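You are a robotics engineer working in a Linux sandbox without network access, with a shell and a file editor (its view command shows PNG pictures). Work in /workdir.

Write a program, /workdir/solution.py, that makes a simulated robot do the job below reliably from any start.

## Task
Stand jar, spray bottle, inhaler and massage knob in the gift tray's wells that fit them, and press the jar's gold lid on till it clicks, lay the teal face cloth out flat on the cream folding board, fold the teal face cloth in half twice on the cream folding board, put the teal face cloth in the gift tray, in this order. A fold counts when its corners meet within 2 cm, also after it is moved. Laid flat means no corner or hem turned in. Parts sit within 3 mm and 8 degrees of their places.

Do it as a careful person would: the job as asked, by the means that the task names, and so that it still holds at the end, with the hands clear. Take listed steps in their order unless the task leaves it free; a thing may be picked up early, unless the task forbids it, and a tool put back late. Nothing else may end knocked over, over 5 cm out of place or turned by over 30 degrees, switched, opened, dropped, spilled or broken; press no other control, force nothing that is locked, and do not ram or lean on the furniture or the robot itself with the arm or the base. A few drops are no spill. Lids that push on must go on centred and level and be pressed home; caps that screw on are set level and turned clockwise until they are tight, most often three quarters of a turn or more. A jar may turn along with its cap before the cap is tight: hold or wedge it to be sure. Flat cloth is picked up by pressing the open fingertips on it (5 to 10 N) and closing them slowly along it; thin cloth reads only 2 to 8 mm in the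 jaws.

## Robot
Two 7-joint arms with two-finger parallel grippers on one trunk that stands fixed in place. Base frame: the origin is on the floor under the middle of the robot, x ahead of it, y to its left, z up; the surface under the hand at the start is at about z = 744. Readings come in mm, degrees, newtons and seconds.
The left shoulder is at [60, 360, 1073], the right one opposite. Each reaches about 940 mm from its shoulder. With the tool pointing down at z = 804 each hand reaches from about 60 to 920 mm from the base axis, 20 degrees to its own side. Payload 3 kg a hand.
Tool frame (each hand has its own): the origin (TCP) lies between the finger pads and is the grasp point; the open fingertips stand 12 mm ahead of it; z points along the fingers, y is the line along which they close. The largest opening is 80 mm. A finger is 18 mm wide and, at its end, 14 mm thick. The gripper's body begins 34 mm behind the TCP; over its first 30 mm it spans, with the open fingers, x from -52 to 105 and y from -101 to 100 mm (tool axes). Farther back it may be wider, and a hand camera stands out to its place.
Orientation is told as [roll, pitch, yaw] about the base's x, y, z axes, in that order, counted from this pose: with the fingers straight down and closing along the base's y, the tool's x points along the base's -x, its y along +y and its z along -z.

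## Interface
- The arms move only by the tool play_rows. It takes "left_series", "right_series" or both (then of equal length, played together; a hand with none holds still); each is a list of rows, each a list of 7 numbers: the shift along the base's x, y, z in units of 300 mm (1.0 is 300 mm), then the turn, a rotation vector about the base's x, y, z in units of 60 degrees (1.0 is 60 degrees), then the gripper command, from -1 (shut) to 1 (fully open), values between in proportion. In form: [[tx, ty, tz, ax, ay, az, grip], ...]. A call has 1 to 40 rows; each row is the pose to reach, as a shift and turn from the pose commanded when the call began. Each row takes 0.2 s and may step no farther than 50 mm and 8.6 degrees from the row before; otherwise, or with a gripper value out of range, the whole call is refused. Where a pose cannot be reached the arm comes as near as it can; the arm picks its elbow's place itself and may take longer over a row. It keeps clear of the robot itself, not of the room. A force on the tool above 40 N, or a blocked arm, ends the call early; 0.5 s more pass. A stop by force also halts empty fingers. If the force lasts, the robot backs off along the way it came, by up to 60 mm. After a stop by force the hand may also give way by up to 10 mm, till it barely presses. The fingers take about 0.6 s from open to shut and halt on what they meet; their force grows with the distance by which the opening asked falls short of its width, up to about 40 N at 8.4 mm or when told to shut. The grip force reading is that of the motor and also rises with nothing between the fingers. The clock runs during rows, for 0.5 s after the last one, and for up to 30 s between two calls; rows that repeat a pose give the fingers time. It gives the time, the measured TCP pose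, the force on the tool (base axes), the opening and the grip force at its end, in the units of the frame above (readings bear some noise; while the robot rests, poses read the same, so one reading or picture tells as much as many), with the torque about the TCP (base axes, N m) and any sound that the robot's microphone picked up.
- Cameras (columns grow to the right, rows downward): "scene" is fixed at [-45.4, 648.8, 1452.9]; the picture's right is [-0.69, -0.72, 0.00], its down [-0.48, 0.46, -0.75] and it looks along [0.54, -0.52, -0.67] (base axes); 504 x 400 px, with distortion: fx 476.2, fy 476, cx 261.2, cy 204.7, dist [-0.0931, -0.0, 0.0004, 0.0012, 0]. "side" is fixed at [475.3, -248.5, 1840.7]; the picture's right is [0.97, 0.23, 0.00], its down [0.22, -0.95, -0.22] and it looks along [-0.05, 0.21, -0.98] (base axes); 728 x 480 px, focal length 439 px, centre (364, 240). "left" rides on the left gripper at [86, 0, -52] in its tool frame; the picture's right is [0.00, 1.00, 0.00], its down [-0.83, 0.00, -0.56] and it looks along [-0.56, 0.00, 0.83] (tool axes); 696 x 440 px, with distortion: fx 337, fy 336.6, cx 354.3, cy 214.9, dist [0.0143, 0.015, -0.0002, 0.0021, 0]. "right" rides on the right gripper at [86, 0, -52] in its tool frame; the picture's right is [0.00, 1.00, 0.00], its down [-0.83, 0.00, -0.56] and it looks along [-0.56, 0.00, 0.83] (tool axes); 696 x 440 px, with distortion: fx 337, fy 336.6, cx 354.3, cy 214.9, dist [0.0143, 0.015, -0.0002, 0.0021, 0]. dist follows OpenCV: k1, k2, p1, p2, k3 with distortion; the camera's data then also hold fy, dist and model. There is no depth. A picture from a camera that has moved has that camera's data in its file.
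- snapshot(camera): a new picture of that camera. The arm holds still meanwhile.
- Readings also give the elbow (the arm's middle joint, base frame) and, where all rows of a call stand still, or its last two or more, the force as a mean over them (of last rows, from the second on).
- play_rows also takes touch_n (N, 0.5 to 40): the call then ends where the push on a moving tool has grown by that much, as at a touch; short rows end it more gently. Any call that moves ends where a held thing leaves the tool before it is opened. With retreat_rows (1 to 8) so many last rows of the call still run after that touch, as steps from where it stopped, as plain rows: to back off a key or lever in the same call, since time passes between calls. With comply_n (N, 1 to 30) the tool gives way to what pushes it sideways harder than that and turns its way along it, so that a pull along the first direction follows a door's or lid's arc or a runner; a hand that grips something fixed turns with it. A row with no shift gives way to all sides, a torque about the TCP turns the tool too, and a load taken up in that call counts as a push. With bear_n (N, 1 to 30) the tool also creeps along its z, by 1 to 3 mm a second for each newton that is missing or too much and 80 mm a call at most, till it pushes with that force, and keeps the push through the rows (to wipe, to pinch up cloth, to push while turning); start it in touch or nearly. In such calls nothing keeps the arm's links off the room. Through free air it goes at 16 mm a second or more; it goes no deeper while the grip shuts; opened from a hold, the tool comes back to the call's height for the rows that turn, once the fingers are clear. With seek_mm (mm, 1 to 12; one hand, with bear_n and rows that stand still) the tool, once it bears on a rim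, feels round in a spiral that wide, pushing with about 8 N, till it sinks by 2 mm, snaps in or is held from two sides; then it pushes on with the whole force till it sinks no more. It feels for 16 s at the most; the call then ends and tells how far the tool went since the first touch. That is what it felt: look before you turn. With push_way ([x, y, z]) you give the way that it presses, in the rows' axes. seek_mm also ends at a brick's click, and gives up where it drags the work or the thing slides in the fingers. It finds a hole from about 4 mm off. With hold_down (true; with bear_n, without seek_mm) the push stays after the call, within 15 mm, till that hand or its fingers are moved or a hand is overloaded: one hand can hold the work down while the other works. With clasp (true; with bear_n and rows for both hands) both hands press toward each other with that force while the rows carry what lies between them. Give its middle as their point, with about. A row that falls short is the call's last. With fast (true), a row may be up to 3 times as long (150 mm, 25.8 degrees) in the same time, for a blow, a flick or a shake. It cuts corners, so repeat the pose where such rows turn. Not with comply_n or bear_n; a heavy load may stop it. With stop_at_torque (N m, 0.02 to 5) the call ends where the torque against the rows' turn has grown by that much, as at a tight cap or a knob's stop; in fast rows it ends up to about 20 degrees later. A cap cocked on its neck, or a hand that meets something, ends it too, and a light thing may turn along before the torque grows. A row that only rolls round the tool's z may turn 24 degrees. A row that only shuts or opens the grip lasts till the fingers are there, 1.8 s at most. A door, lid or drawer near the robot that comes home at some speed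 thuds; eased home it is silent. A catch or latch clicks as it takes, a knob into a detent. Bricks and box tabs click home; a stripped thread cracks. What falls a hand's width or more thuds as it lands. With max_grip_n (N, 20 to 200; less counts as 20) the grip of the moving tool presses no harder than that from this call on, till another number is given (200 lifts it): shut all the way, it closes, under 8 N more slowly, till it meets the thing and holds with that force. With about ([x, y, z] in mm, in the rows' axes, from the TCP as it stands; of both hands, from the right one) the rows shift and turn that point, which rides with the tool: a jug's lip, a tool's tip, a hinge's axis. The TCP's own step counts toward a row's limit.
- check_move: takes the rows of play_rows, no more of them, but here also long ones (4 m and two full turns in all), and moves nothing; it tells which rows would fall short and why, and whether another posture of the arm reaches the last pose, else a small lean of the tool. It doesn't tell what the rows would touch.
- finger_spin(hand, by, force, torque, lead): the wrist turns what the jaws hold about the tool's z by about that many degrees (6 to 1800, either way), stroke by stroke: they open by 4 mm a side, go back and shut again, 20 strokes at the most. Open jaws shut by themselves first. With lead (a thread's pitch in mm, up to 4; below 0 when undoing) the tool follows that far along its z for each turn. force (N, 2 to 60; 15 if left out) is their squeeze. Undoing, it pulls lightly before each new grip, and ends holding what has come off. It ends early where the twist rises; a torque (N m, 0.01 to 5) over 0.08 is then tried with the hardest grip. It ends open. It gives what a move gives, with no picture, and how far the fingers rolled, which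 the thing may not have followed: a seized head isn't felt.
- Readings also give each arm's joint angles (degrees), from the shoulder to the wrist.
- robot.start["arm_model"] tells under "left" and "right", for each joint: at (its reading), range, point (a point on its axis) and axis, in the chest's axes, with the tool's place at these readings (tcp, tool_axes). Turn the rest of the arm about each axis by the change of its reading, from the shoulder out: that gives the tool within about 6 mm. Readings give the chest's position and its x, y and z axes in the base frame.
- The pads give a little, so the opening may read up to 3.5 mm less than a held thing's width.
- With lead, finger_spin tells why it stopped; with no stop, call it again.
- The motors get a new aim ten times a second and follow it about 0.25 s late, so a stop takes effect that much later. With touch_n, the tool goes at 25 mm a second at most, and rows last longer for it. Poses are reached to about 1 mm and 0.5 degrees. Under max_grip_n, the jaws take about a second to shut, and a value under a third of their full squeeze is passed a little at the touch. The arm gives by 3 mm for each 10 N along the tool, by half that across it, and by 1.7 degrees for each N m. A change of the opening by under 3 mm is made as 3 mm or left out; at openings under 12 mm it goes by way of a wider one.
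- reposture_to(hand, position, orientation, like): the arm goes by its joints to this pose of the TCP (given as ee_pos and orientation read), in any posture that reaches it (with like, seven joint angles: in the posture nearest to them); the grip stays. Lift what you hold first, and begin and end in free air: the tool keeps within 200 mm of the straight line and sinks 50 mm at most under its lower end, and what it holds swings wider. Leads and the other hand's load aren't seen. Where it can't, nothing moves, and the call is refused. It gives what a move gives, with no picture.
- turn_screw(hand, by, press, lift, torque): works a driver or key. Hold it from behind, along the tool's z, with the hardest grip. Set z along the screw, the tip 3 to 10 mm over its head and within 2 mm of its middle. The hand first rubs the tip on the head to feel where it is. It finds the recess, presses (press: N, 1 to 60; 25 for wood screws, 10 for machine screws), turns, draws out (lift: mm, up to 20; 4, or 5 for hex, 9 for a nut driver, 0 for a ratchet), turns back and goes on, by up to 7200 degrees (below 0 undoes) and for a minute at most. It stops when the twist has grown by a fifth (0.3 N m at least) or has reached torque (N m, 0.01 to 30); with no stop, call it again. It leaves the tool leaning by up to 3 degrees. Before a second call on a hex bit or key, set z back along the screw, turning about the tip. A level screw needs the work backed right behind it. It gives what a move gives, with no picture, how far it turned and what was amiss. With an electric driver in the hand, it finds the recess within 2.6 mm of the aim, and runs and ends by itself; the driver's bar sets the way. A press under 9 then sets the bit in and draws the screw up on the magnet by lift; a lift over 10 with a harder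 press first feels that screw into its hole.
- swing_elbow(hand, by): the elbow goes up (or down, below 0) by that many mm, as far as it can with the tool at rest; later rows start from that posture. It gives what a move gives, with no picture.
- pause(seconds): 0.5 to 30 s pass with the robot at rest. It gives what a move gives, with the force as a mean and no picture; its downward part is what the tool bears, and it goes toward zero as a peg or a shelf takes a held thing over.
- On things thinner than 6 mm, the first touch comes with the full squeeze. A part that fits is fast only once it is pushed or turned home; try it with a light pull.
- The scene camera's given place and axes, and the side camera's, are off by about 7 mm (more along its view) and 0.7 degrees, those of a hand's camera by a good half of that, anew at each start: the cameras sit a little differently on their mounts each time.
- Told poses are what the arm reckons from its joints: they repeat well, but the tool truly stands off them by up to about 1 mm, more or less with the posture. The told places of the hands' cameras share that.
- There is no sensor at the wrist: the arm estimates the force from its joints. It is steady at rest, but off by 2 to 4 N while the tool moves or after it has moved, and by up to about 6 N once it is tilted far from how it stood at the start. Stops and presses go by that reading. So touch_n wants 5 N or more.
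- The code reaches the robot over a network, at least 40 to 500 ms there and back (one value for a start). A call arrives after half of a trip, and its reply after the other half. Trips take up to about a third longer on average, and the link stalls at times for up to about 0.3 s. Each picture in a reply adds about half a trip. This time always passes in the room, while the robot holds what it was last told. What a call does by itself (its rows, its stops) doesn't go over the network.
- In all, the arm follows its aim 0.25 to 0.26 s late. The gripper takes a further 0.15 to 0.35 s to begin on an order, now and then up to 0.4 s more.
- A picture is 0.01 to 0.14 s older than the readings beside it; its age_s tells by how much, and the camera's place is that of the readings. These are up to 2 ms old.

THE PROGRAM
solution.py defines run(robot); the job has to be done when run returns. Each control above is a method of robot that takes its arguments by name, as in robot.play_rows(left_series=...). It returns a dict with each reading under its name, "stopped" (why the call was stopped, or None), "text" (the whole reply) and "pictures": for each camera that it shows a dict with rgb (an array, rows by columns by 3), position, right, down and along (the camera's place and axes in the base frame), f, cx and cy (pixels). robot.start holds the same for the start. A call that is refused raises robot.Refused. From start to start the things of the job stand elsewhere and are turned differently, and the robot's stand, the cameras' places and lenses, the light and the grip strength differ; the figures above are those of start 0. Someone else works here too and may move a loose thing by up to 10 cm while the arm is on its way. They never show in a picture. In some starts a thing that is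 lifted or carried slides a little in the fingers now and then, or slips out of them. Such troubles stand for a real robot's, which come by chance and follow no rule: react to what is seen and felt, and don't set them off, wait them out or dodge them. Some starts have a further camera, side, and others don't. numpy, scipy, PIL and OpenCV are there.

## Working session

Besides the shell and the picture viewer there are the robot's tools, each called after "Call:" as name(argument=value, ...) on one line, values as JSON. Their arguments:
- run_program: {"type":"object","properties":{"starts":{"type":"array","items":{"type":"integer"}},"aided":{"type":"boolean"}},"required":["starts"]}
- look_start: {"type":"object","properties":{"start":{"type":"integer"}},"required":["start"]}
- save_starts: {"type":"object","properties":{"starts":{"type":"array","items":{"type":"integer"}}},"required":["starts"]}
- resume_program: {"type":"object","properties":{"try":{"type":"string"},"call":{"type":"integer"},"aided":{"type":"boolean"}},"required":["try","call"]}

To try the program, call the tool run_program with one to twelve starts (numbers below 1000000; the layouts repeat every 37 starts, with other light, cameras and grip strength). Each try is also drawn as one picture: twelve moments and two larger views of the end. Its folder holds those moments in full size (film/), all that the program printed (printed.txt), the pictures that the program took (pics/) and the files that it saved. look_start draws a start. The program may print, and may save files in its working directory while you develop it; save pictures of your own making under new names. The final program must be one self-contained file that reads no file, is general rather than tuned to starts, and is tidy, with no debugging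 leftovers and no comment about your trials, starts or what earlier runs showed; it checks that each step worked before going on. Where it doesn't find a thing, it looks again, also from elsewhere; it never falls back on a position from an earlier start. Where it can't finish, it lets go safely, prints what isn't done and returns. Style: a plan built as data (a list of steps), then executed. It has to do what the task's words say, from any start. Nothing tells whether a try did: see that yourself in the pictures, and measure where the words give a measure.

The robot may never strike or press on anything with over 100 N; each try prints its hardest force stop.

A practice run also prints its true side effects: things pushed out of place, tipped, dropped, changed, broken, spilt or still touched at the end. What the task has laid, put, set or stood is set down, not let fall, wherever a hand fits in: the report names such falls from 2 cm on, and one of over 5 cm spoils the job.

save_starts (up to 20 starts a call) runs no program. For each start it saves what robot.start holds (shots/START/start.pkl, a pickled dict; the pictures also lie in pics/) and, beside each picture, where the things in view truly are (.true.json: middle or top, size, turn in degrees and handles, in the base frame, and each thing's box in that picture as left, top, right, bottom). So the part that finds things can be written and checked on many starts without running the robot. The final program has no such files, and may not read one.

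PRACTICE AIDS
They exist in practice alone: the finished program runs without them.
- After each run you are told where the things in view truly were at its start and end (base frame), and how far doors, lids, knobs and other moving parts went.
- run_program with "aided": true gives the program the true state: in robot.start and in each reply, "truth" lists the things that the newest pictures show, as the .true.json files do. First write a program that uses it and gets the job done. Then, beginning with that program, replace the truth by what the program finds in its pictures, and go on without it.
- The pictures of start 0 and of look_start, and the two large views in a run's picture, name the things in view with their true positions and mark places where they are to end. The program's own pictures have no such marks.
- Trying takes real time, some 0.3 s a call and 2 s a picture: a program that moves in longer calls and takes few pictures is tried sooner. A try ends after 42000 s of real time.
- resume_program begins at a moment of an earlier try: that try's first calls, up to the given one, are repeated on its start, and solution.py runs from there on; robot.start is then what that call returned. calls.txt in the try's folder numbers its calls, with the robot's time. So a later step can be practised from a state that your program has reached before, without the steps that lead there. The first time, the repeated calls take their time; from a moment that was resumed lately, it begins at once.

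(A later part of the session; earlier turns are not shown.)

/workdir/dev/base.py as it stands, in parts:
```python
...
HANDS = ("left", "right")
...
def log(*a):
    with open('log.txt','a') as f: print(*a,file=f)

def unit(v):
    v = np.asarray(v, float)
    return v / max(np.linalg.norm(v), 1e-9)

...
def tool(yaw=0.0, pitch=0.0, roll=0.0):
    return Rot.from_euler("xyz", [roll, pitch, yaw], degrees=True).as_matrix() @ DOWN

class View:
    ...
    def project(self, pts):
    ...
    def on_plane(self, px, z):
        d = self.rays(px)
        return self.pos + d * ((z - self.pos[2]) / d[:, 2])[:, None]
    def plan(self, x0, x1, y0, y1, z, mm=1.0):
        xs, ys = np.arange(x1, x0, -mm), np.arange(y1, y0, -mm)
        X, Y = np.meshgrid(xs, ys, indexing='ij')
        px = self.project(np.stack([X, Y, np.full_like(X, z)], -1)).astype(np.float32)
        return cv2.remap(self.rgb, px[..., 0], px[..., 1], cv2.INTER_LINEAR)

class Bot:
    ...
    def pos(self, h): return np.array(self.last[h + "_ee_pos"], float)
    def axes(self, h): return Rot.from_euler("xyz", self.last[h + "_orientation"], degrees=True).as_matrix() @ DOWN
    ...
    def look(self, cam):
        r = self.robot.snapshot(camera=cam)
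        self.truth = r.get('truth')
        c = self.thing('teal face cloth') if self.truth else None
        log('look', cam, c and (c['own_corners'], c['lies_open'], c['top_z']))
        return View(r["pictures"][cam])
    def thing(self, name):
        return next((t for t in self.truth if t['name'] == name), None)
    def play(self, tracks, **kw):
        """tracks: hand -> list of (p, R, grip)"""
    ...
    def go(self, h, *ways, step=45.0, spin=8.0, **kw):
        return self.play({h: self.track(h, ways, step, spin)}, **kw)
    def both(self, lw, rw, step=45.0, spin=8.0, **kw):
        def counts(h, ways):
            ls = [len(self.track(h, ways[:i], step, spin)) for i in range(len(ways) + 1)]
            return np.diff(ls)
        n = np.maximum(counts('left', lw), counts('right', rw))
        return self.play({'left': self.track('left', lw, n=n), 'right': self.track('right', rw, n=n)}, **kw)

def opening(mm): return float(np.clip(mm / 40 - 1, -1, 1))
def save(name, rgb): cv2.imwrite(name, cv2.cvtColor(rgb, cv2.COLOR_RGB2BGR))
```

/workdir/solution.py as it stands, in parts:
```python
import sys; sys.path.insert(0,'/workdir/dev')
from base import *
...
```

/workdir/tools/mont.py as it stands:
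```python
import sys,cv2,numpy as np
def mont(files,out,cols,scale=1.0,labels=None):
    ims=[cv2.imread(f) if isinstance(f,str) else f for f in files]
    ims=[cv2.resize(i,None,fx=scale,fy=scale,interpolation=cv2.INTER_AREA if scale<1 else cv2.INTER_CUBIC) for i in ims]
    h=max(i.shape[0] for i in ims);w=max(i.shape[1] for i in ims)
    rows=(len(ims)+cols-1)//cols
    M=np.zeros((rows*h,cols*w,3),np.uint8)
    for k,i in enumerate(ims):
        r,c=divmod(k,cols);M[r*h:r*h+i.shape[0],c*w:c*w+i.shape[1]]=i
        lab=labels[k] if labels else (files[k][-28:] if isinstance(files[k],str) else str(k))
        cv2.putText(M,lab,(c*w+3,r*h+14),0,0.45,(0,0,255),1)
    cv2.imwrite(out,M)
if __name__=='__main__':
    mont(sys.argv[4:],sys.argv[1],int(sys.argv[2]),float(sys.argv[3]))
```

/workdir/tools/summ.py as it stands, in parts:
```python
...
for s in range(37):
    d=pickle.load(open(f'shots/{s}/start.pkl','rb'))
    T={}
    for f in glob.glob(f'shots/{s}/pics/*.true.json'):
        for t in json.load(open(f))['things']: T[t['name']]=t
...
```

View /workdir/scratch/m1.png

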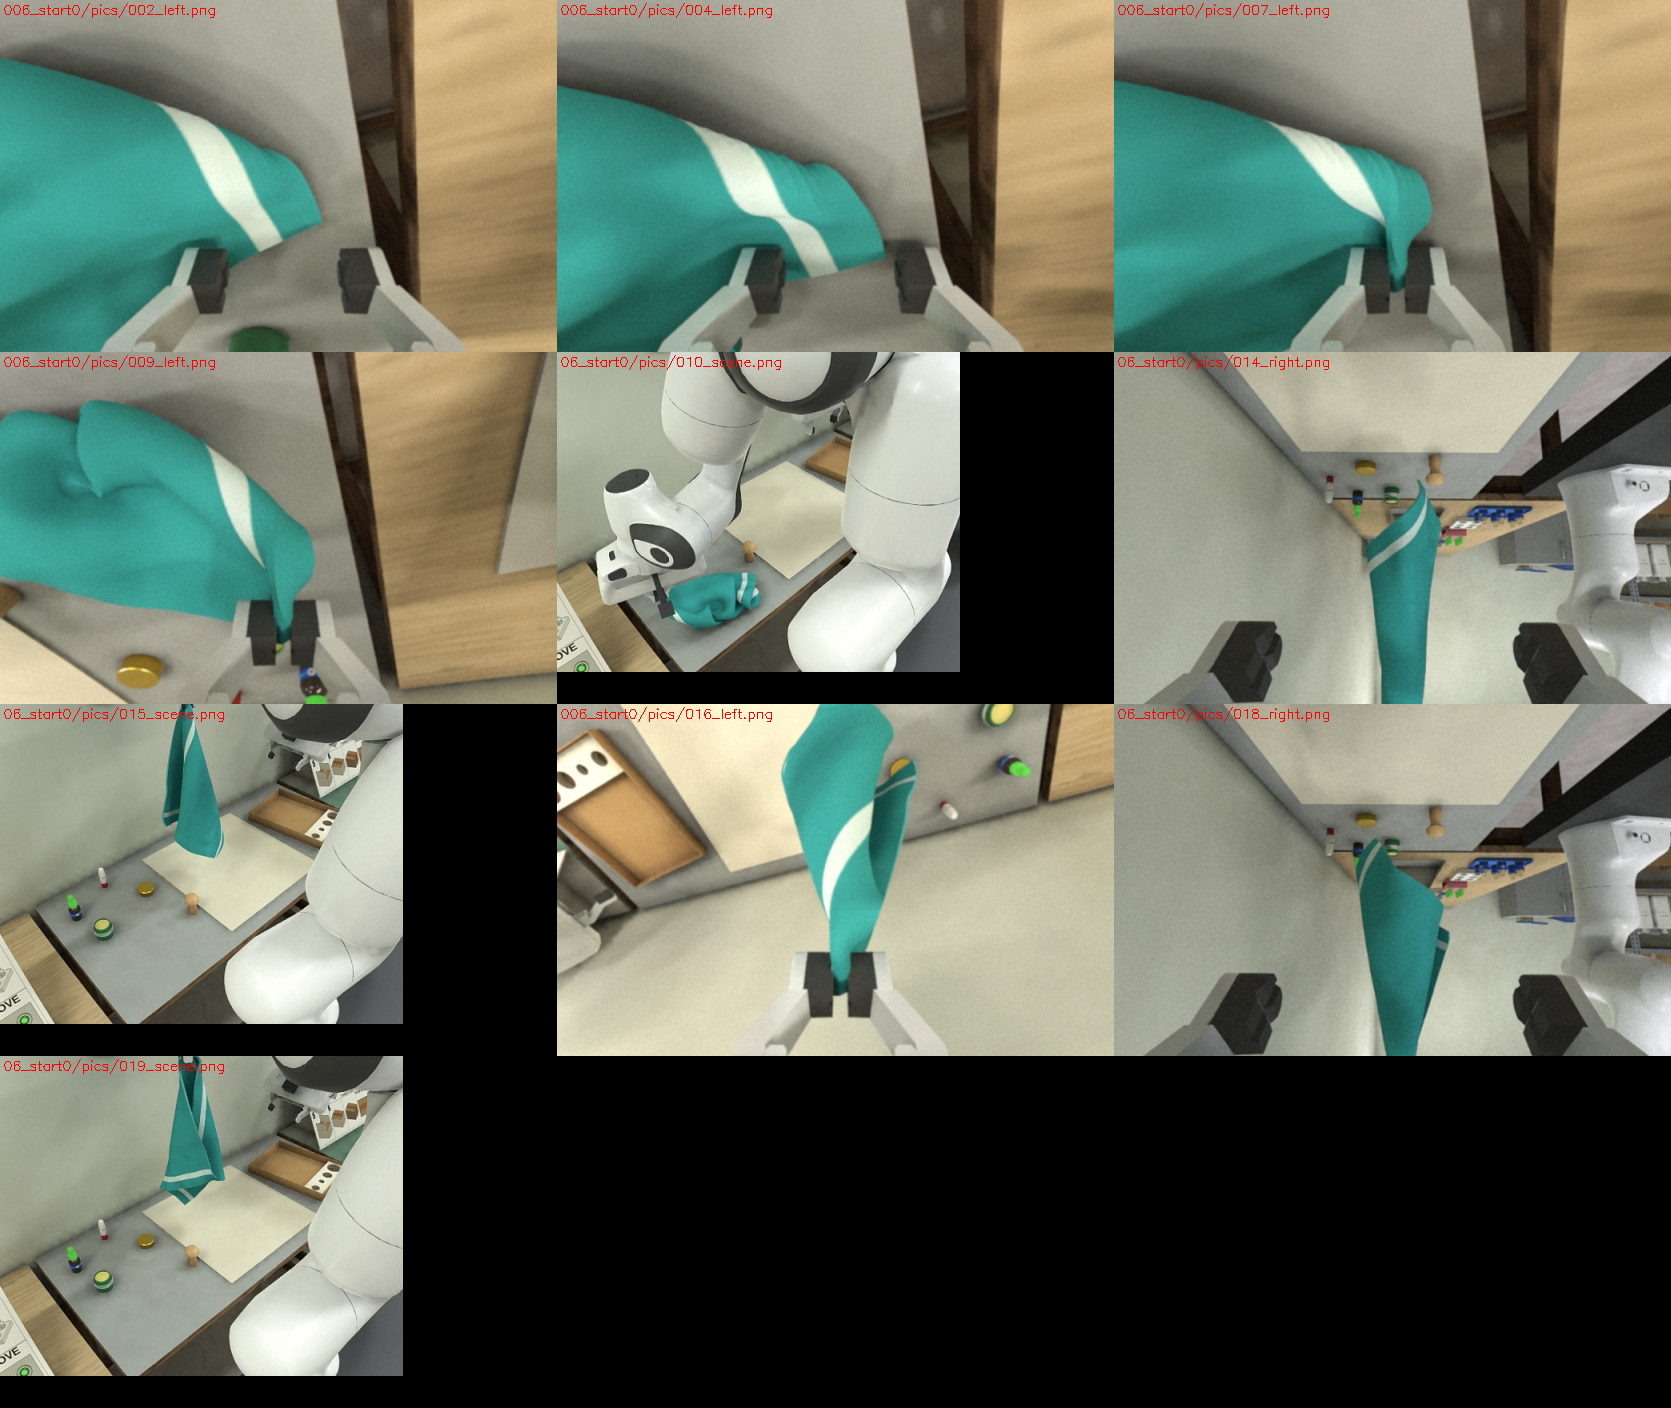

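```bash
cd /workdir; python3 - <<'E'
import sys; print(sys.version)
import pkgutil; print([m.name for m in pkgutil.iter_modules() if 'site-packages' in str(getattr(m.module_finder,'path',''))])
E
ps aux | head -20; cat > tools/heaps.py <<'E'
import sys; sys.path+=['/workdir/dev','/workdir/tools']
from base import *; from mont import mont
import pickle,json,glob
ims=[]
for s in range(37):
    d=pickle.load(open(f'shots/{s}/start.pkl','rb'))
    T={}
    for f in glob.glob(f'shots/{s}/pics/*.true.json'):
        for t in json.load(open(f))['things']: T[t['name']]=t
    c=T['teal face cloth']; m=c['centre']
    best=None
    for cam,p in d['pictures'].items():
        v=View(p); im=v.plan(m[0]-110,m[0]+130,m[1]-160,m[1]+160,750,1.0)
        hsv=cv2.cvtColor(im,cv2.COLOR_RGB2HSV); a=((hsv[...,0]>75)&(hsv[...,0]<100)&(hsv[...,1]>90)).sum()
        ray=np.array(m)-v.pos; res=v.K[0,0]/np.linalg.norm(ray)*abs(unit(ray)[2])**2
        sc=min(a,22000)**3*res
        if best is None or sc>best[0]: best=(sc,im,v)
    im=cv2.cvtColor(best[1],cv2.COLOR_RGB2BGR); v=best[2]
    for i,q in enumerate(c['own_corners']):
        g=v.on_plane(v.project(np.array([q])),750)[0]
        pt=(int(m[1]+160-g[1]),int(m[0]+130-g[0])); cv2.circle(im,pt,2,(0,0,255),-1); cv2.putText(im,f'{i}:{q[2]-743:.0f}',(pt[0]+4,pt[1]),0,0.45,(0,0,160),1)
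    ims.append(im)
mont(ims,'scratch/m1.png',7,0.9)
E
python3 tools/heaps.py
```

```text
3.13.15 (main, Aug  5 2026, 12:25:43) [GCC 15.3.0]
['OpenGL', 'PIL', 'absl', 'etils', 'fsspec', 'glfw', 'importlib_resources', 'mujoco', 'numpy', 'scipy', 'typing_extensions', 'zipp']
USER       PID %CPU %MEM    VSZ   RSS TTY      STAT START   TIME COMMAND
root         1  0.3  0.3  65016 12888 ?        S<Ll Dec27   0:10 /process_api --firecracker-init --addr 0.0.0.0:2024 --max-ws-buffer-size 32768 --block-local-connections --log-vsock-port 5002 --control-vsock-port 5001 --listen-vsock-port 2024 --tcp-readiness-only --auth-required
root         2  0.0  0.0      0     0 ?        S    Dec27   0:00 [kthreadd]
root         3  0.0  0.0      0     0 ?        S    Dec27   0:00 [pool_workqueue_release]
root         4  0.0  0.0      0     0 ?        I<   Dec27   0:00 [kworker/R-rcu_gp]
root         5  0.0  0.0      0     0 ?        I<   Dec27   0:00 [kworker/R-sync_wq]
root         6  0.0  0.0      0     0 ?        I<   Dec27   0:00 [kworker/R-kvfree_rcu_reclaim]
root         7  0.0  0.0      0     0 ?        I<   Dec27   0:00 [kworker/R-slub_flushwq]
root         8  0.0  0.0      0     0 ?        I<   Dec27   0:00 [kworker/R-netns]
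root        10  0.0  0.0      0     0 ?        I<   Dec27   0:00 [kworker/0:0H-kblockd]
root        13  0.0  0.0      0     0 ?        I<   Dec27   0:00 [kworker/R-mm_percpu_wq]
root        14  0.0  0.0      0     0 ?        S    Dec27   0:00 [ksoftirqd/0]
root        15  0.0  0.0      0     0 ?        I    Dec27   0:00 [rcu_preempt]
root        16  0.0  0.0      0     0 ?        S    Dec27   0:00 [rcu_exp_par_gp_kthread_worker/0]
root        17  0.0  0.0      0     0 ?        S    Dec27   0:00 [rcu_exp_gp_kthread_worker]
root        18  0.0  0.0      0     0 ?        S    Dec27   0:00 [migration/0]
root        19  0.0  0.0      0     0 ?        I<   Dec27   0:00 [kworker/R-vmap_drain]
root        20  0.0  0.0      0     0 ?        I<   Dec27   0:00 [kworker/R-vmap_drain_helpers]
root        21  0.0  0.0      0     0 ?        S    Dec27   0:00 [cpuhp/0]
root        22  0.0  0.0      0     0 ?        S    Dec27   0:00 [cpuhp/1]
```

View /workdir/scratch/m1.png

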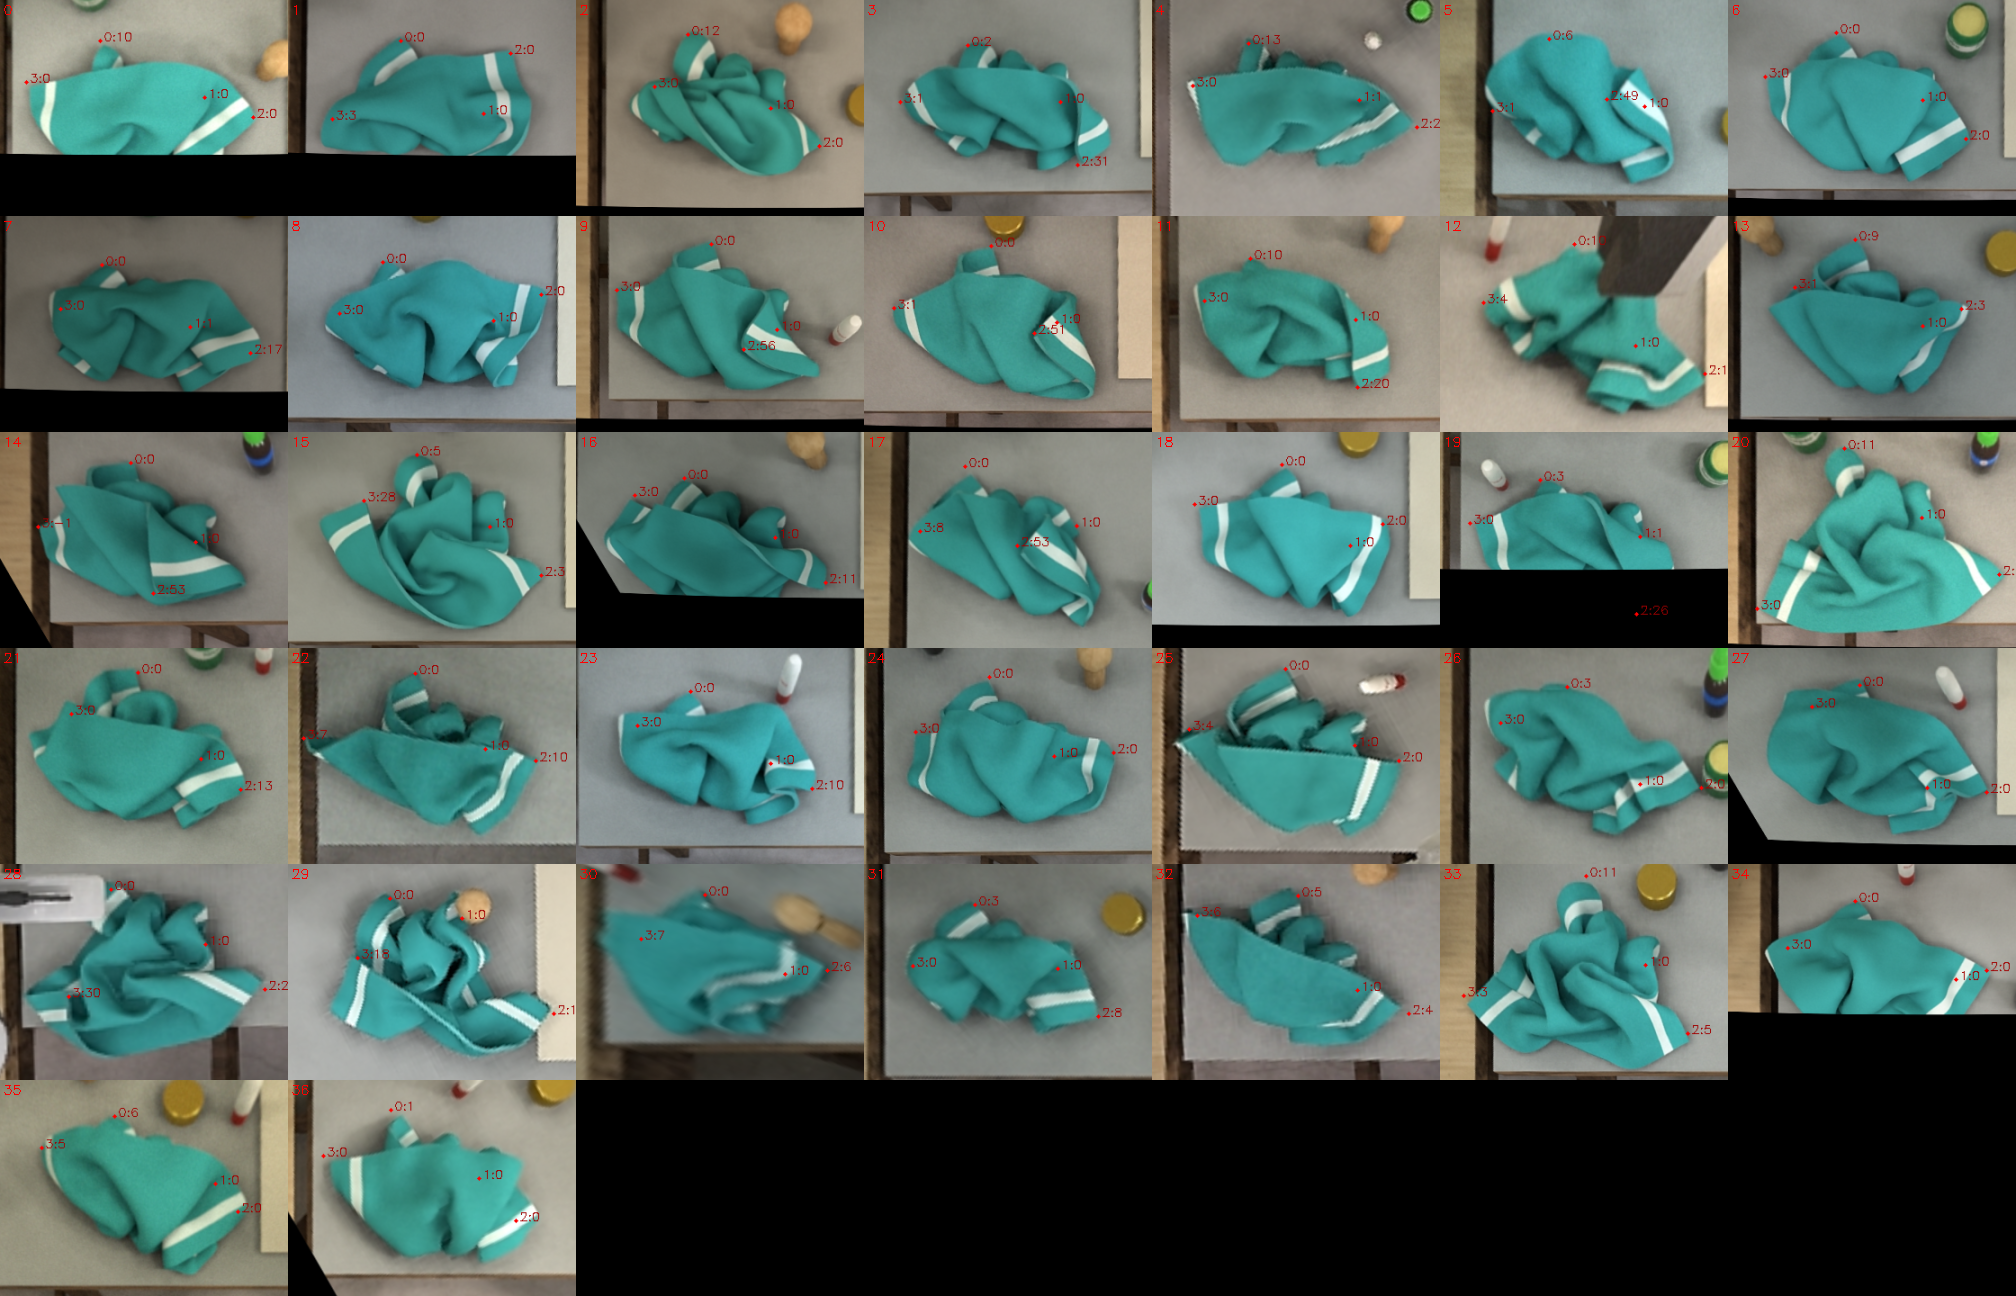

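```bash
cd /workdir; cat > dev/clothx.py <<'E'
from base import *
SH={'left':np.array([60,360,1073.]),'right':np.array([60,-360,1073.])}
def stretch(h,p,R):
    z=R[:,2]; a=np.array(p,float)-207*z-SH[h]; al=a@z; rad=np.linalg.norm(a-al*z)
    return math.hypot(al,rad-88)
def teal(rgb):
    f=cv2.GaussianBlur(rgb,(0,0),0.8).astype(np.float32)+2
    r,g,b=f[...,0],f[...,1],f[...,2]
    return (r<0.62*g)&(b>0.68*g)&(b<1.35*g)&(g>30)
class Plan:
    def __init__(s,v,B,z=747,half=(260,560)):
        s.x1,s.y1=B[0]+half[0],B[1]+half[1]
        s.im=v.plan(B[0]-half[0],s.x1,B[1]-260,s.y1,z)
    def xy(s,px): px=np.asarray(px,float); return np.stack([s.x1-px[...,1],s.y1-px[...,0]],-1)
    def px(s,xy): xy=np.asarray(xy,float); return np.stack([s.y1-xy[...,1],s.x1-xy[...,0]],-1)
def silhouette(pl):
    m=cv2.morphologyEx(teal(pl.im).astype(np.uint8),cv2.MORPH_OPEN,np.ones((3,3),np.uint8))
    m=cv2.morphologyEx(m,cv2.MORPH_CLOSE,cv2.getStructuringElement(cv2.MORPH_ELLIPSE,(21,21)))
    c=max(cv2.findContours(m,cv2.RETR_EXTERNAL,cv2.CHAIN_APPROX_NONE)[0],key=cv2.contourArea)
    return pl.xy(c[:,0]),cv2.contourArea(c)
def view_pose(h,at,height=370):
    for pitch in (22,18,14,10,6,2,-2,-6,-10):
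        R=tool(0,pitch); cam=np.array([at[0]-height*math.tan(math.radians(34-pitch-4)),at[1],744+height])
        p=cam-R@[86,0,-52]
        if stretch(h,p,R)<695: break
    return p,R
N=[0]
def dump(b,v,B,tag,marks=()):
    pl=Plan(v,B); im=pl.im.copy()
    c=b.thing('teal face cloth')
    if c:
        for i,q in enumerate(c['own_corners']):
            pt=tuple(int(a) for a in pl.px(v.on_plane(v.project(np.array([q])),747)[0,:2]))
            cv2.circle(im,pt,2,(255,0,0),-1); cv2.putText(im,f'{i}:{q[2]-747:.0f}',(pt[0]+4,pt[1]),0,0.5,(200,0,0),1)
    for q in marks: cv2.circle(im,tuple(int(a) for a in pl.px(np.array(q[:2]))),5,(0,0,255),1)
    N[0]+=1; save(f'd{N[0]:02d}_{tag}.png',im[:,0:] if tag=='heap' else im[:,300:])
    return pl
def yaw_for(d,pref=0):
    y=math.degrees(math.atan2(d[1],d[0]))-90
    return (y-pref+90)%180-90+pref
def pinch(b,hs,w,steps=3,force=6):
    P={h:(b.pos(h),b.axes(h)) for h in hs}
    b.play({h:[(*P[h],opening(w))]*3+[(*P[h],opening(w*(1-k/steps))) for k in range(1,steps+1)] for h in hs},bear_n=force)
E
cat > solution.py <<'E'
import sys; sys.path.insert(0,'/workdir/dev')
from clothx import *
def run(robot):
    b=Bot(robot); log('t',time.time())
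    B=np.array(b.thing('cream folding board')['top'])
    m=np.array(b.thing('teal face cloth')['centre'])
    b.go('left',view_pose('left',m+[20,-60,0]))
    v=b.look('left'); pl=dump(b,v,B,'heap'); c,a=silhouette(pl)
    def end(c,d):
        tip=c[np.argmax(c@d)]; near=c[np.linalg.norm(c-tip,axis=1)<50]
        inw=unit(near.mean(0)-tip); return tip,inw
    tip,inw=end(c,np.array([0,-1.])); p=tip+inw*20; R=tool(yaw_for(inw))
    b.both([((*p,850),R,opening(50)),((*p,764),R)],[((B[0]-150,B[1]-200,1000),tool(0))]*2)
    pinch(b,['left'],50,steps=3)
    q=np.array([B[0]-60,B[1]-130])
    b.go('left',((*p,790),R),((*q,790),R),((*q,764),R))
    b.go('left',(None,None,opening(50)))
    b.go('left',((*q,860),R,1),view_pose('left',B+[-30,30,0]))
    v=b.look('left'); pl=dump(b,v,B,'moved'); c,a=silhouette(pl)
    G={}
    for h,s in (('left',1),('right',-1)):
        tip,inw=end(c,np.array([0,s*1.])); G[h]=(tip+inw*20,tool(np.clip(yaw_for(inw),-45,45)))
    dump(b,v,B,'grasp',[G[h][0] for h in HANDS])
    b.both(*[[((*G[h][0],850),G[h][1],opening(50)),((*G[h][0],768),G[h][1])] for h in HANDS])
    pinch(b,HANDS,50,steps=2)
    x=B[0]-190
    b.both(*[[((*G[h][0],850),G[h][1]),((x,B[1]+s*115,1060),tool(0))] for h,s in (('left',1),('right',-1))])
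    b.look('scene'); b.look('left')
    b.both(*[[((x,B[1]+s*125,1060),tool(0))] for h,s in (('left',1),('right',-1))],step=10)
    b.look('scene')
    b.both(*[[((B[0]-200,B[1]+s*125,900),tool(0)),((B[0]-60,B[1]+s*125,800),tool(0)),((B[0]+110,B[1]+s*125,766),tool(0,-15))] for h,s in (('left',1),('right',-1))],step=35)
    b.look('scene'); b.look('left')
    b.both(*[[(None,None,opening(50))]]*2)
    b.both([(b.pos('left')+[-20,0,100],None,1),view_pose('left',B+[0,30,0])],[(b.pos('right')+[-20,0,100],None,1),((B[0]-150,B[1]-230,1000),tool(0))])
    v=b.look('left'); pl=dump(b,v,B,'laid'); log('t',time.time())
E
```

```text
(no output)
```

Call:
run_program(starts=[0,7,10,18], aided=true)

```text
start 0: the program ran to its end; ended at 39 s after 21 calls; force stops 2, the hardest at 44 N; side effects: none; picture: runs/007_start0/film.png
truly, at the start (base frame, mm): brown gift tray middle [522.0, -301.0, 755.0], turned 99.0 degrees; green balm jar middle [542.0, 438.0, 759.0], turned -14.0 degrees; sealed spray bottle middle [637.0, 462.0, 779.0], turned -94.0 degrees; white inhaler stick middle [687.0, 348.0, 773.0], turned -50.0 degrees; wooden massage knob middle [452.0, 235.0, 769.0], turned -108.0 degrees; gold lid middle [593.0, 276.0, 748.0], turned -10.0 degrees; teal face cloth middle [394.0, 374.0, 762.0], its own corners [[477.0, 422.0, 753.0], [417.0, 305.0, 743.0], [395.0, 250.0, 743.0], [434.0, 507.0, 743.0]], 28% lying open; cream folding board top [522.0, 25.0, 744.0], turned -90.0 degrees; gift tray top [554.0, -296.0, 744.0], turned 99.0 degrees; open bottle of rub middle [235.0, 636.0, 771.0], turned 51.0 degrees
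truly, at the end (base frame, mm): brown gift tray middle [522.0, -301.0, 755.0], turned 99.0 degrees; green balm jar middle [542.0, 438.0, 759.0], turned -14.0 degrees; sealed spray bottle middle [637.0, 462.0, 779.0], turned -94.0 degrees; white inhaler stick middle [687.0, 348.0, 773.0], turned -50.0 degrees; wooden massage knob middle [452.0, 235.0, 769.0], turned -108.0 degrees; gold lid middle [593.0, 276.0, 748.0], turned -10.0 degrees; teal face cloth middle [391.0, 360.0, 759.0], its own corners [[481.0, 412.0, 757.0], [414.0, 285.0, 743.0], [400.0, 226.0, 743.0], [439.0, 495.0, 743.0]], 31% lying open; cream folding board top [522.0, 25.0, 744.0], turned -90.0 degrees; gift tray top [554.0, -296.0, 744.0], turned 99.0 degrees; blue spray box middle [375.0, -535.0, 781.0], turned 0.0 degrees

start 7: the program crashed; ended at 17 s after 8 calls; force stops 0; side effects: none; picture: runs/007_start7/film.png
truly, at the start (base frame, mm): brown gift tray middle [650.0, -208.0, 755.0], turned 77.0 degrees; green balm jar middle [658.0, 466.0, 759.0], turned 133.0 degrees; sealed spray bottle middle [760.0, 340.0, 779.0], turned 83.0 degrees; white inhaler stick middle [759.0, 474.0, 773.0], turned 17.0 degrees; wooden massage knob middle [668.0, 548.0, 769.0], turned 27.0 degrees; gold lid middle [659.0, 357.0, 748.0], turned 39.0 degrees; teal face cloth middle [501.0, 465.0, 766.0], its own corners [[580.0, 514.0, 743.0], [509.0, 414.0, 744.0], [477.0, 348.0, 760.0], [530.0, 561.0, 743.0]], 24% lying open; cream folding board top [622.0, 125.0, 744.0], turned -90.0 degrees; gift tray top [682.0, -216.0, 744.0], turned 77.0 degrees
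truly, at the end (base frame, mm): brown gift tray middle [650.0, -208.0, 755.0], turned 77.0 degrees; green balm jar middle [658.0, 466.0, 759.0], turned 133.0 degrees; sealed spray bottle middle [760.0, 340.0, 779.0], turned 83.0 degrees; white inhaler stick middle [759.0, 474.0, 773.0], turned 17.0 degrees; wooden massage knob middle [668.0, 548.0, 769.0], turned 27.0 degrees; gold lid middle [659.0, 357.0, 748.0], turned 39.0 degrees; teal face cloth middle [496.0, 451.0, 762.0], its own corners [[581.0, 518.0, 743.0], [503.0, 393.0, 744.0], [478.0, 320.0, 743.0], [530.0, 562.0, 742.0]], 27% lying open; cream folding board top [622.0, 125.0, 744.0], turned -90.0 degrees; gift tray top [682.0, -216.0, 744.0], turned 77.0 degrees; blue spray box middle [475.0, -435.0, 781.0], turned 0.0 degrees
Traceback (most recent call last):
  File "solution.py", line 19, in run
    v=b.look('left'); pl=dump(b,v,B,'moved'); c,a=silhouette(pl)
                                                  ~~~~~~~~~~^^^^
  File "/workdir/dev/clothx.py", line 19, in silhouette
    c=max(cv2.findContours(m,cv2.RETR_EXTERNAL,cv2.CHAIN_APPROX_NONE)[0],key=cv2.contourArea)
ValueError: max() iterable argument is empty

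start 10: the program ran to its end; ended at 48 s after 21 calls; force stops 0; side effects: none; picture: runs/007_start10/film.png
truly, at the start (base frame, mm): brown gift tray middle [568.0, -326.0, 755.0], turned -89.0 degrees; green balm jar middle [765.0, 416.0, 759.0], turned -107.0 degrees; sealed spray bottle middle [662.0, 415.0, 779.0], turned -107.0 degrees; white inhaler stick middle [739.0, 490.0, 773.0], turned 119.0 degrees; wooden massage knob middle [667.0, 514.0, 769.0], turned 66.0 degrees; gold lid middle [616.0, 337.0, 748.0], turned -94.0 degrees; teal face cloth middle [483.0, 333.0, 763.0], its own corners [[584.0, 353.0, 743.0], [497.0, 279.0, 743.0], [469.0, 300.0, 794.0], [513.0, 463.0, 744.0]], 26% lying open; cream folding board top [622.0, 25.0, 744.0], turned -90.0 degrees; gift tray top [536.0, -327.0, 744.0], turned -89.0 degrees
truly, at the end (base frame, mm): brown gift tray middle [568.0, -326.0, 755.0], turned -89.0 degrees; green balm jar middle [765.0, 416.0, 759.0], turned -107.0 degrees; sealed spray bottle middle [662.0, 415.0, 779.0], turned -107.0 degrees; white inhaler stick middle [739.0, 490.0, 773.0], turned 119.0 degrees; wooden massage knob middle [667.0, 514.0, 769.0], turned 66.0 degrees; gold lid middle [616.0, 337.0, 748.0], turned -94.0 degrees; teal face cloth middle [563.0, 5.0, 757.0], its own corners [[611.0, 134.0, 772.0], [618.0, 2.0, 747.0], [606.0, -65.0, 779.0], [526.0, 128.0, 748.0]], 39% lying open; cream folding board top [622.0, 25.0, 744.0], turned -90.0 degrees; gift tray top [536.0, -327.0, 744.0], turned -89.0 degrees; blue spray box middle [475.0, -535.0, 781.0], turned 0.0 degrees

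start 18: the program ran to its end; ended at 33 s after 21 calls; force stops 1, the hardest at 40 N; side effects: none; picture: runs/007_start18/film.png
truly, at the start (base frame, mm): brown gift tray middle [509.0, -141.0, 755.0], turned -87.0 degrees; green balm jar middle [707.0, 461.0, 759.0], turned -83.0 degrees; sealed spray bottle middle [726.0, 525.0, 779.0], turned 124.0 degrees; white inhaler stick middle [641.0, 500.0, 773.0], turned -93.0 degrees; wooden massage knob middle [719.0, 651.0, 769.0], turned -66.0 degrees; gold lid middle [571.0, 420.0, 748.0], turned -8.0 degrees; teal face cloth middle [438.0, 485.0, 764.0], its own corners [[535.0, 501.0, 743.0], [443.0, 423.0, 743.0], [468.0, 387.0, 743.0], [490.0, 599.0, 743.0]], 25% lying open; cream folding board top [572.0, 175.0, 744.0], turned -90.0 degrees; gift tray top [476.0, -142.0, 744.0], turned -87.0 degrees
truly, at the end (base frame, mm): brown gift tray middle [509.0, -141.0, 755.0], turned -87.0 degrees; green balm jar middle [707.0, 461.0, 759.0], turned -83.0 degrees; sealed spray bottle middle [726.0, 525.0, 779.0], turned 124.0 degrees; white inhaler stick middle [641.0, 500.0, 773.0], turned -93.0 degrees; wooden massage knob middle [719.0, 651.0, 769.0], turned -66.0 degrees; gold lid middle [571.0, 420.0, 748.0], turned -8.0 degrees; teal face cloth middle [478.0, 191.0, 760.0], its own corners [[487.0, 352.0, 747.0], [489.0, 213.0, 746.0], [524.0, 15.0, 747.0], [528.0, 288.0, 754.0]], 38% lying open; cream folding board top [572.0, 175.0, 744.0], turned -90.0 degrees; gift tray top [476.0, -142.0, 744.0], turned -87.0 degrees; blue spray box middle [425.0, -385.0, 781.0], turned 0.0 degrees
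```

```bash
cd /workdir; for d in runs/007*; do echo $d; grep -v ^look $d/log.txt | cut -c1-330; done; python3 tools/mont.py scratch/m1.png 4 0.6 $(ls runs/007*/d*.png)
```

```text
runs/007_start0
t 1798416854.011565
[1.3 real 2.9] left [422.5, 313.8, 1033.4] [0.2, 22.3, 0.1] w80.0 gf0.0 F[-1.1, 0.3, 0.2] 
[3.4 real 9.2] left [391.4, 270.5, 764.7] [0.2, -0.3, -11.4] w50.0 gf0.0 F[-0.3, 0.5, 3.0] right [371.7, -174.8, 999.7] [0.1, -0.1, 0.0] w80.0 gf0.0 F[1.4, 0.6, -1.1] 
[7.6 real 40.4] left [392.4, 270.9, 760.6] [-0.1, -0.4, -11.4] w0.0 gf30.6 F[1.6, 1.7, 3.9] 
[11.5 real 23.5] left [460.9, -105.4, 762.7] [0.1, 0.1, -10.8] w0.0 gf30.6 F[0.3, 0.1, 0.1] 
[12.6 real 2.5] left [461.4, -104.5, 762.0] [0.1, 0.1, -10.8] w50.4 gf0.1 F[-0.7, 1.1, -0.3] 
[16.4 real 8.8] left [500.1, 55.2, 1034.3] [-0.4, 21.8, 0.0] w80.0 gf0.1 F[0.8, -1.5, -0.1] 
[19.5 real 7.0] left [468.3, 405.7, 842.1] [-2.9, 0.8, -43.1] w50.0 gf0.1 F[0.8, 2.6, 0.5] right [378.9, 237.3, 834.8] [-0.7, -2.0, -0.6] w50.0 gf0.0 F[0.4, 1.3, -2.5] stopped in row 12 (left hand): the force on the tool passed its limit at 42 N (the readings are from after the stop) (hand on the other arm); the commanded pose i
[21.6 real 5.1] left [467.4, 404.7, 837.8] [-2.3, 0.7, -43.2] w0.0 gf30.7 F[1.7, 0.4, 1.2] right [378.2, 237.9, 832.4] [-0.6, -1.6, -1.4] w0.0 gf31.3 F[0.6, 1.8, 2.0] 
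[22.6 real 2.2] left [465.5, 400.6, 854.9] [-2.0, 0.6, -42.0] w0.0 gf30.8 F[-1.8, -3.8, 2.9] right [376.6, 233.2, 845.4] [0.4, -1.8, -0.8] w0.0 gf30.9 F[-0.5, -3.2, 1.7] stopped in row 3 (left hand): the force on the tool passed its limit at 44 N (the readings are from after the stop) (hand on the other arm); the commanded pose 
[31.4 real 18.4] left [333.0, 153.9, 1058.1] [1.0, -0.1, -0.5] w0.0 gf0.1 F[-0.9, 1.3, 0.8] right [331.9, -96.9, 1059.1] [-0.3, 0.6, -1.5] w0.0 gf30.8 F[0.4, 2.5, 0.1] 
[35.1 real 7.2] left [631.8, 149.7, 766.0] [0.0, -14.9, 0.2] w0.0 gf0.0 F[-1.2, -0.5, -1.7] right [631.8, -100.2, 764.7] [-0.1, -14.4, 0.3] w0.0 gf31.5 F[0.3, 1.1, -1.2] 
[36.8 real 3.3] left [631.7, 149.8, 765.9] [0.0, -15.1, 0.2] w50.4 gf0.0 F[-2.1, 0.1, -1.3] right [632.2, -99.8, 765.6] [-0.1, -14.5, 0.2] w50.5 gf0.0 F[-0.1, 0.9, -1.6] 
[39.4 real 5.3] left [531.4, 55.9, 1033.9] [-0.2, 22.1, 0.1] w79.8 gf0.1 F[0.8, 0.1, 0.8] right [371.2, -204.7, 999.2] [0.0, -0.6, 0.2] w80.0 gf0.0 F[0.2, 0.2, -0.3] 
t 1798416998.5371294
runs/007_start10
t 1798416854.254971
[1.4 real 2.8] left [511.5, 272.9, 1033.5] [0.1, 21.9, -0.1] w79.9 gf0.0 F[-1.8, -0.6, 3.0] 
[3.9 real 10.5] left [433.6, 256.0, 766.7] [0.2, -0.1, -19.8] w50.0 gf1.0 F[-1.0, 0.7, 6.6] right [471.0, -174.8, 1000.5] [0.0, -0.1, -0.1] w79.9 gf0.0 F[1.5, -0.6, 1.3] 
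[7.4 real 41.8] left [433.2, 255.9, 767.6] [0.1, 0.0, -19.6] w8.6 gf26.7 F[-1.7, 0.4, 6.4] 
[12.0 real 53.4] left [561.1, -107.3, 767.8] [0.0, 0.0, -20.0] w8.3 gf26.3 F[-3.4, 2.6, 13.7] 
[15.3 real 31.4] left [560.3, -110.3, 771.2] [0.0, 0.1, -20.0] w50.4 gf0.0 F[-1.1, 0.1, 0.9] 
[16.8 real 11.6] left [561.1, -106.6, 786.4] [0.0, 0.1, -20.0] w65.2 gf0.0 F[-2.2, -1.6, 1.2] 
[19.3 real 14.7] left [580.9, -86.3, 798.6] [0.0, 0.0, -16.5] w74.2 gf0.1 F[0.4, 0.2, 0.0] right [477.3, -172.2, 994.0] [0.1, -0.1, -0.1] w74.2 gf0.0 F[-0.2, -0.8, 2.0] 
[26.8 real 46.3] left [580.6, -86.1, 769.3] [0.0, 0.1, -16.5] w0.0 gf21.6 F[-0.3, -1.1, 4.1] right [477.2, -172.6, 964.1] [0.0, 0.0, -0.1] w0.0 gf23.5 F[0.7, 1.4, 1.3] 
[27.9 real 7.4] left [600.4, -65.8, 788.4] [-0.3, 0.0, -12.6] w0.0 gf22.1 F[-0.6, -0.8, 0.1] right [479.6, -171.5, 962.0] [0.0, -0.1, -0.1] w0.0 gf23.2 F[1.1, 0.3, 3.0] 
[37.1 real 21.9] left [432.3, 150.3, 1060.3] [0.3, 0.1, -0.1] w0.0 gf22.2 F[-0.2, -1.3, 0.4] right [431.9, -99.6, 1059.8] [0.1, -0.1, -0.1] w0.0 gf23.3 F[1.8, -0.8, 0.7] 
[42.0 real 10.6] left [731.2, 149.6, 765.7] [-0.3, -15.1, 0.2] w0.0 gf21.8 F[0.0, -0.9, 1.2] right [731.3, -100.2, 767.0] [-0.3, -14.8, 0.1] w0.0 gf23.4 F[2.3, 0.7, 1.6] 
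[44.9 real 4.3] left [731.2, 149.6, 765.8] [-0.3, -15.1, 0.2] w50.0 gf0.1 F[-0.2, -0.8, 1.3] right [731.3, -100.2, 766.0] [-0.3, -14.7, 0.0] w49.7 gf0.0 F[2.1, -1.2, 1.4] 
[47.6 real 5.4] left [630.9, 55.3, 1033.6] [0.0, 21.9, -0.1] w79.9 gf0.0 F[-1.3, -0.7, 1.4] right [472.3, -205.6, 999.7] [0.5, -0.3, 0.2] w79.9 gf0.1 F[1.9, 0.7, 3.4] 
t 1798417133.6502318
runs/007_start18
t 1798416854.0312185
[1.2 real 2.7] left [466.6, 423.9, 1034.4] [0.0, 21.8, -0.3] w80.0 gf0.1 F[0.2, -0.5, 1.9] 
[3.4 real 9.5] left [445.2, 400.9, 765.5] [0.1, 0.3, -11.9] w49.9 gf0.8 F[1.4, 2.6, 4.7] right [421.5, -25.2, 1000.0] [0.0, 0.0, 0.0] w80.0 gf0.1 F[0.3, 0.1, 0.6] 
[5.7 real 24.5] left [445.9, 401.4, 764.6] [0.0, 0.2, -11.6] w8.6 gf26.6 F[0.8, 2.8, 5.2] 
[10.1 real 44.7] left [510.8, 44.0, 761.9] [-0.1, 0.1, -12.6] w6.9 gf20.7 F[3.3, 0.8, 2.7] 
[11.7 real 12.8] left [510.2, 44.6, 761.7] [-0.1, 0.1, -12.6] w50.1 gf0.1 F[2.9, 0.9, 2.2] 
[13.6 real 11.1] left [511.4, 44.6, 794.2] [0.1, 0.1, -12.1] w70.1 gf0.2 F[2.6, 2.2, -0.5] 
[15.0 real 2.8] left [514.9, 66.2, 804.9] [-0.2, -0.2, -18.0] w74.1 gf0.1 F[1.2, -0.7, 0.7] right [423.8, -25.2, 998.7] [0.0, 0.0, 0.0] w74.0 gf0.0 F[0.7, 0.1, 0.1] 
[17.6 real 5.0] left [515.1, 66.6, 795.1] [-0.2, -0.2, -18.0] w0.0 gf29.5 F[1.8, 1.6, -0.6] right [423.5, -24.7, 990.8] [0.0, 0.0, 0.0] w0.0 gf30.3 F[0.5, 1.0, 1.0] 
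[18.5 real 3.0] left [522.1, 110.9, 822.8] [-0.1, 0.2, -29.9] w0.0 gf30.0 F[1.3, 2.3, 0.5] right [457.2, -4.8, 941.2] [-0.1, 0.1, 0.0] w0.0 gf29.8 F[1.5, 1.0, -0.6] 
[24.0 real 11.7] left [430.4, 240.8, 978.4] [3.3, 1.6, -7.9] w0.0 gf29.8 F[2.0, 3.0, 1.4] right [401.8, 35.8, 1025.4] [1.7, -1.6, 2.2] w8.6 gf0.0 F[-0.4, 1.5, 0.9] stopped in row 24 (right hand): the force on the tool passed its limit at 40 N (the readings are from after the stop); the commanded pose is now the measured one
[27.5 real 7.3] left [682.4, 298.6, 766.0] [0.0, -14.7, -0.3] w0.0 gf30.0 F[1.4, 0.4, 0.5] right [683.1, 48.0, 766.3] [-0.1, -14.8, 0.0] w0.0 gf0.0 F[0.9, -0.2, 1.2] 
[29.8 real 4.5] left [682.4, 298.5, 765.1] [0.2, -15.2, -0.3] w49.7 gf0.0 F[2.5, 1.0, -1.1] right [682.6, 48.4, 765.5] [-0.2, -14.9, -0.1] w50.1 gf0.0 F[1.7, -0.4, 1.1] 
[32.6 real 6.2] left [580.9, 205.1, 1034.1] [0.0, 22.0, 0.1] w80.0 gf0.1 F[1.8, 1.7, 0.4] right [422.6, -55.7, 1000.2] [-0.1, 0.1, 0.0] w80.0 gf0.0 F[2.2, 0.4, -0.7] 
t 1798417009.9653392
runs/007_start7
t 1798416854.0351777
[1.4 real 2.9] left [528.9, 405.0, 1033.6] [0.2, 21.9, 0.0] w80.1 gf0.0 F[-1.3, -1.8, -1.1] 
[4.4 real 11.4] left [485.5, 355.6, 766.9] [0.1, 0.2, -13.5] w50.1 gf0.1 F[-0.6, -1.2, 4.1] right [471.5, -75.5, 1000.0] [0.0, -0.1, 0.0] w80.1 gf0.2 F[1.1, -0.4, -1.0] 
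[7.7 real 37.8] left [486.1, 356.4, 766.4] [-0.2, -0.2, -13.2] w0.0 gf30.0 F[1.7, 0.3, 5.5] 
[12.7 real 30.1] left [560.8, -6.3, 761.4] [0.0, 0.2, -13.8] w0.0 gf30.1 F[-0.6, -1.0, -0.4] 
[14.4 real 3.2] left [560.9, -5.9, 761.5] [0.0, 0.1, -13.8] w50.1 gf0.1 F[-0.7, -1.2, -0.3] 
[16.0 real 4.2] left [561.0, -5.6, 786.0] [0.0, 0.1, -13.8] w60.2 gf0.2 F[-0.1, 0.0, -0.6] 
```

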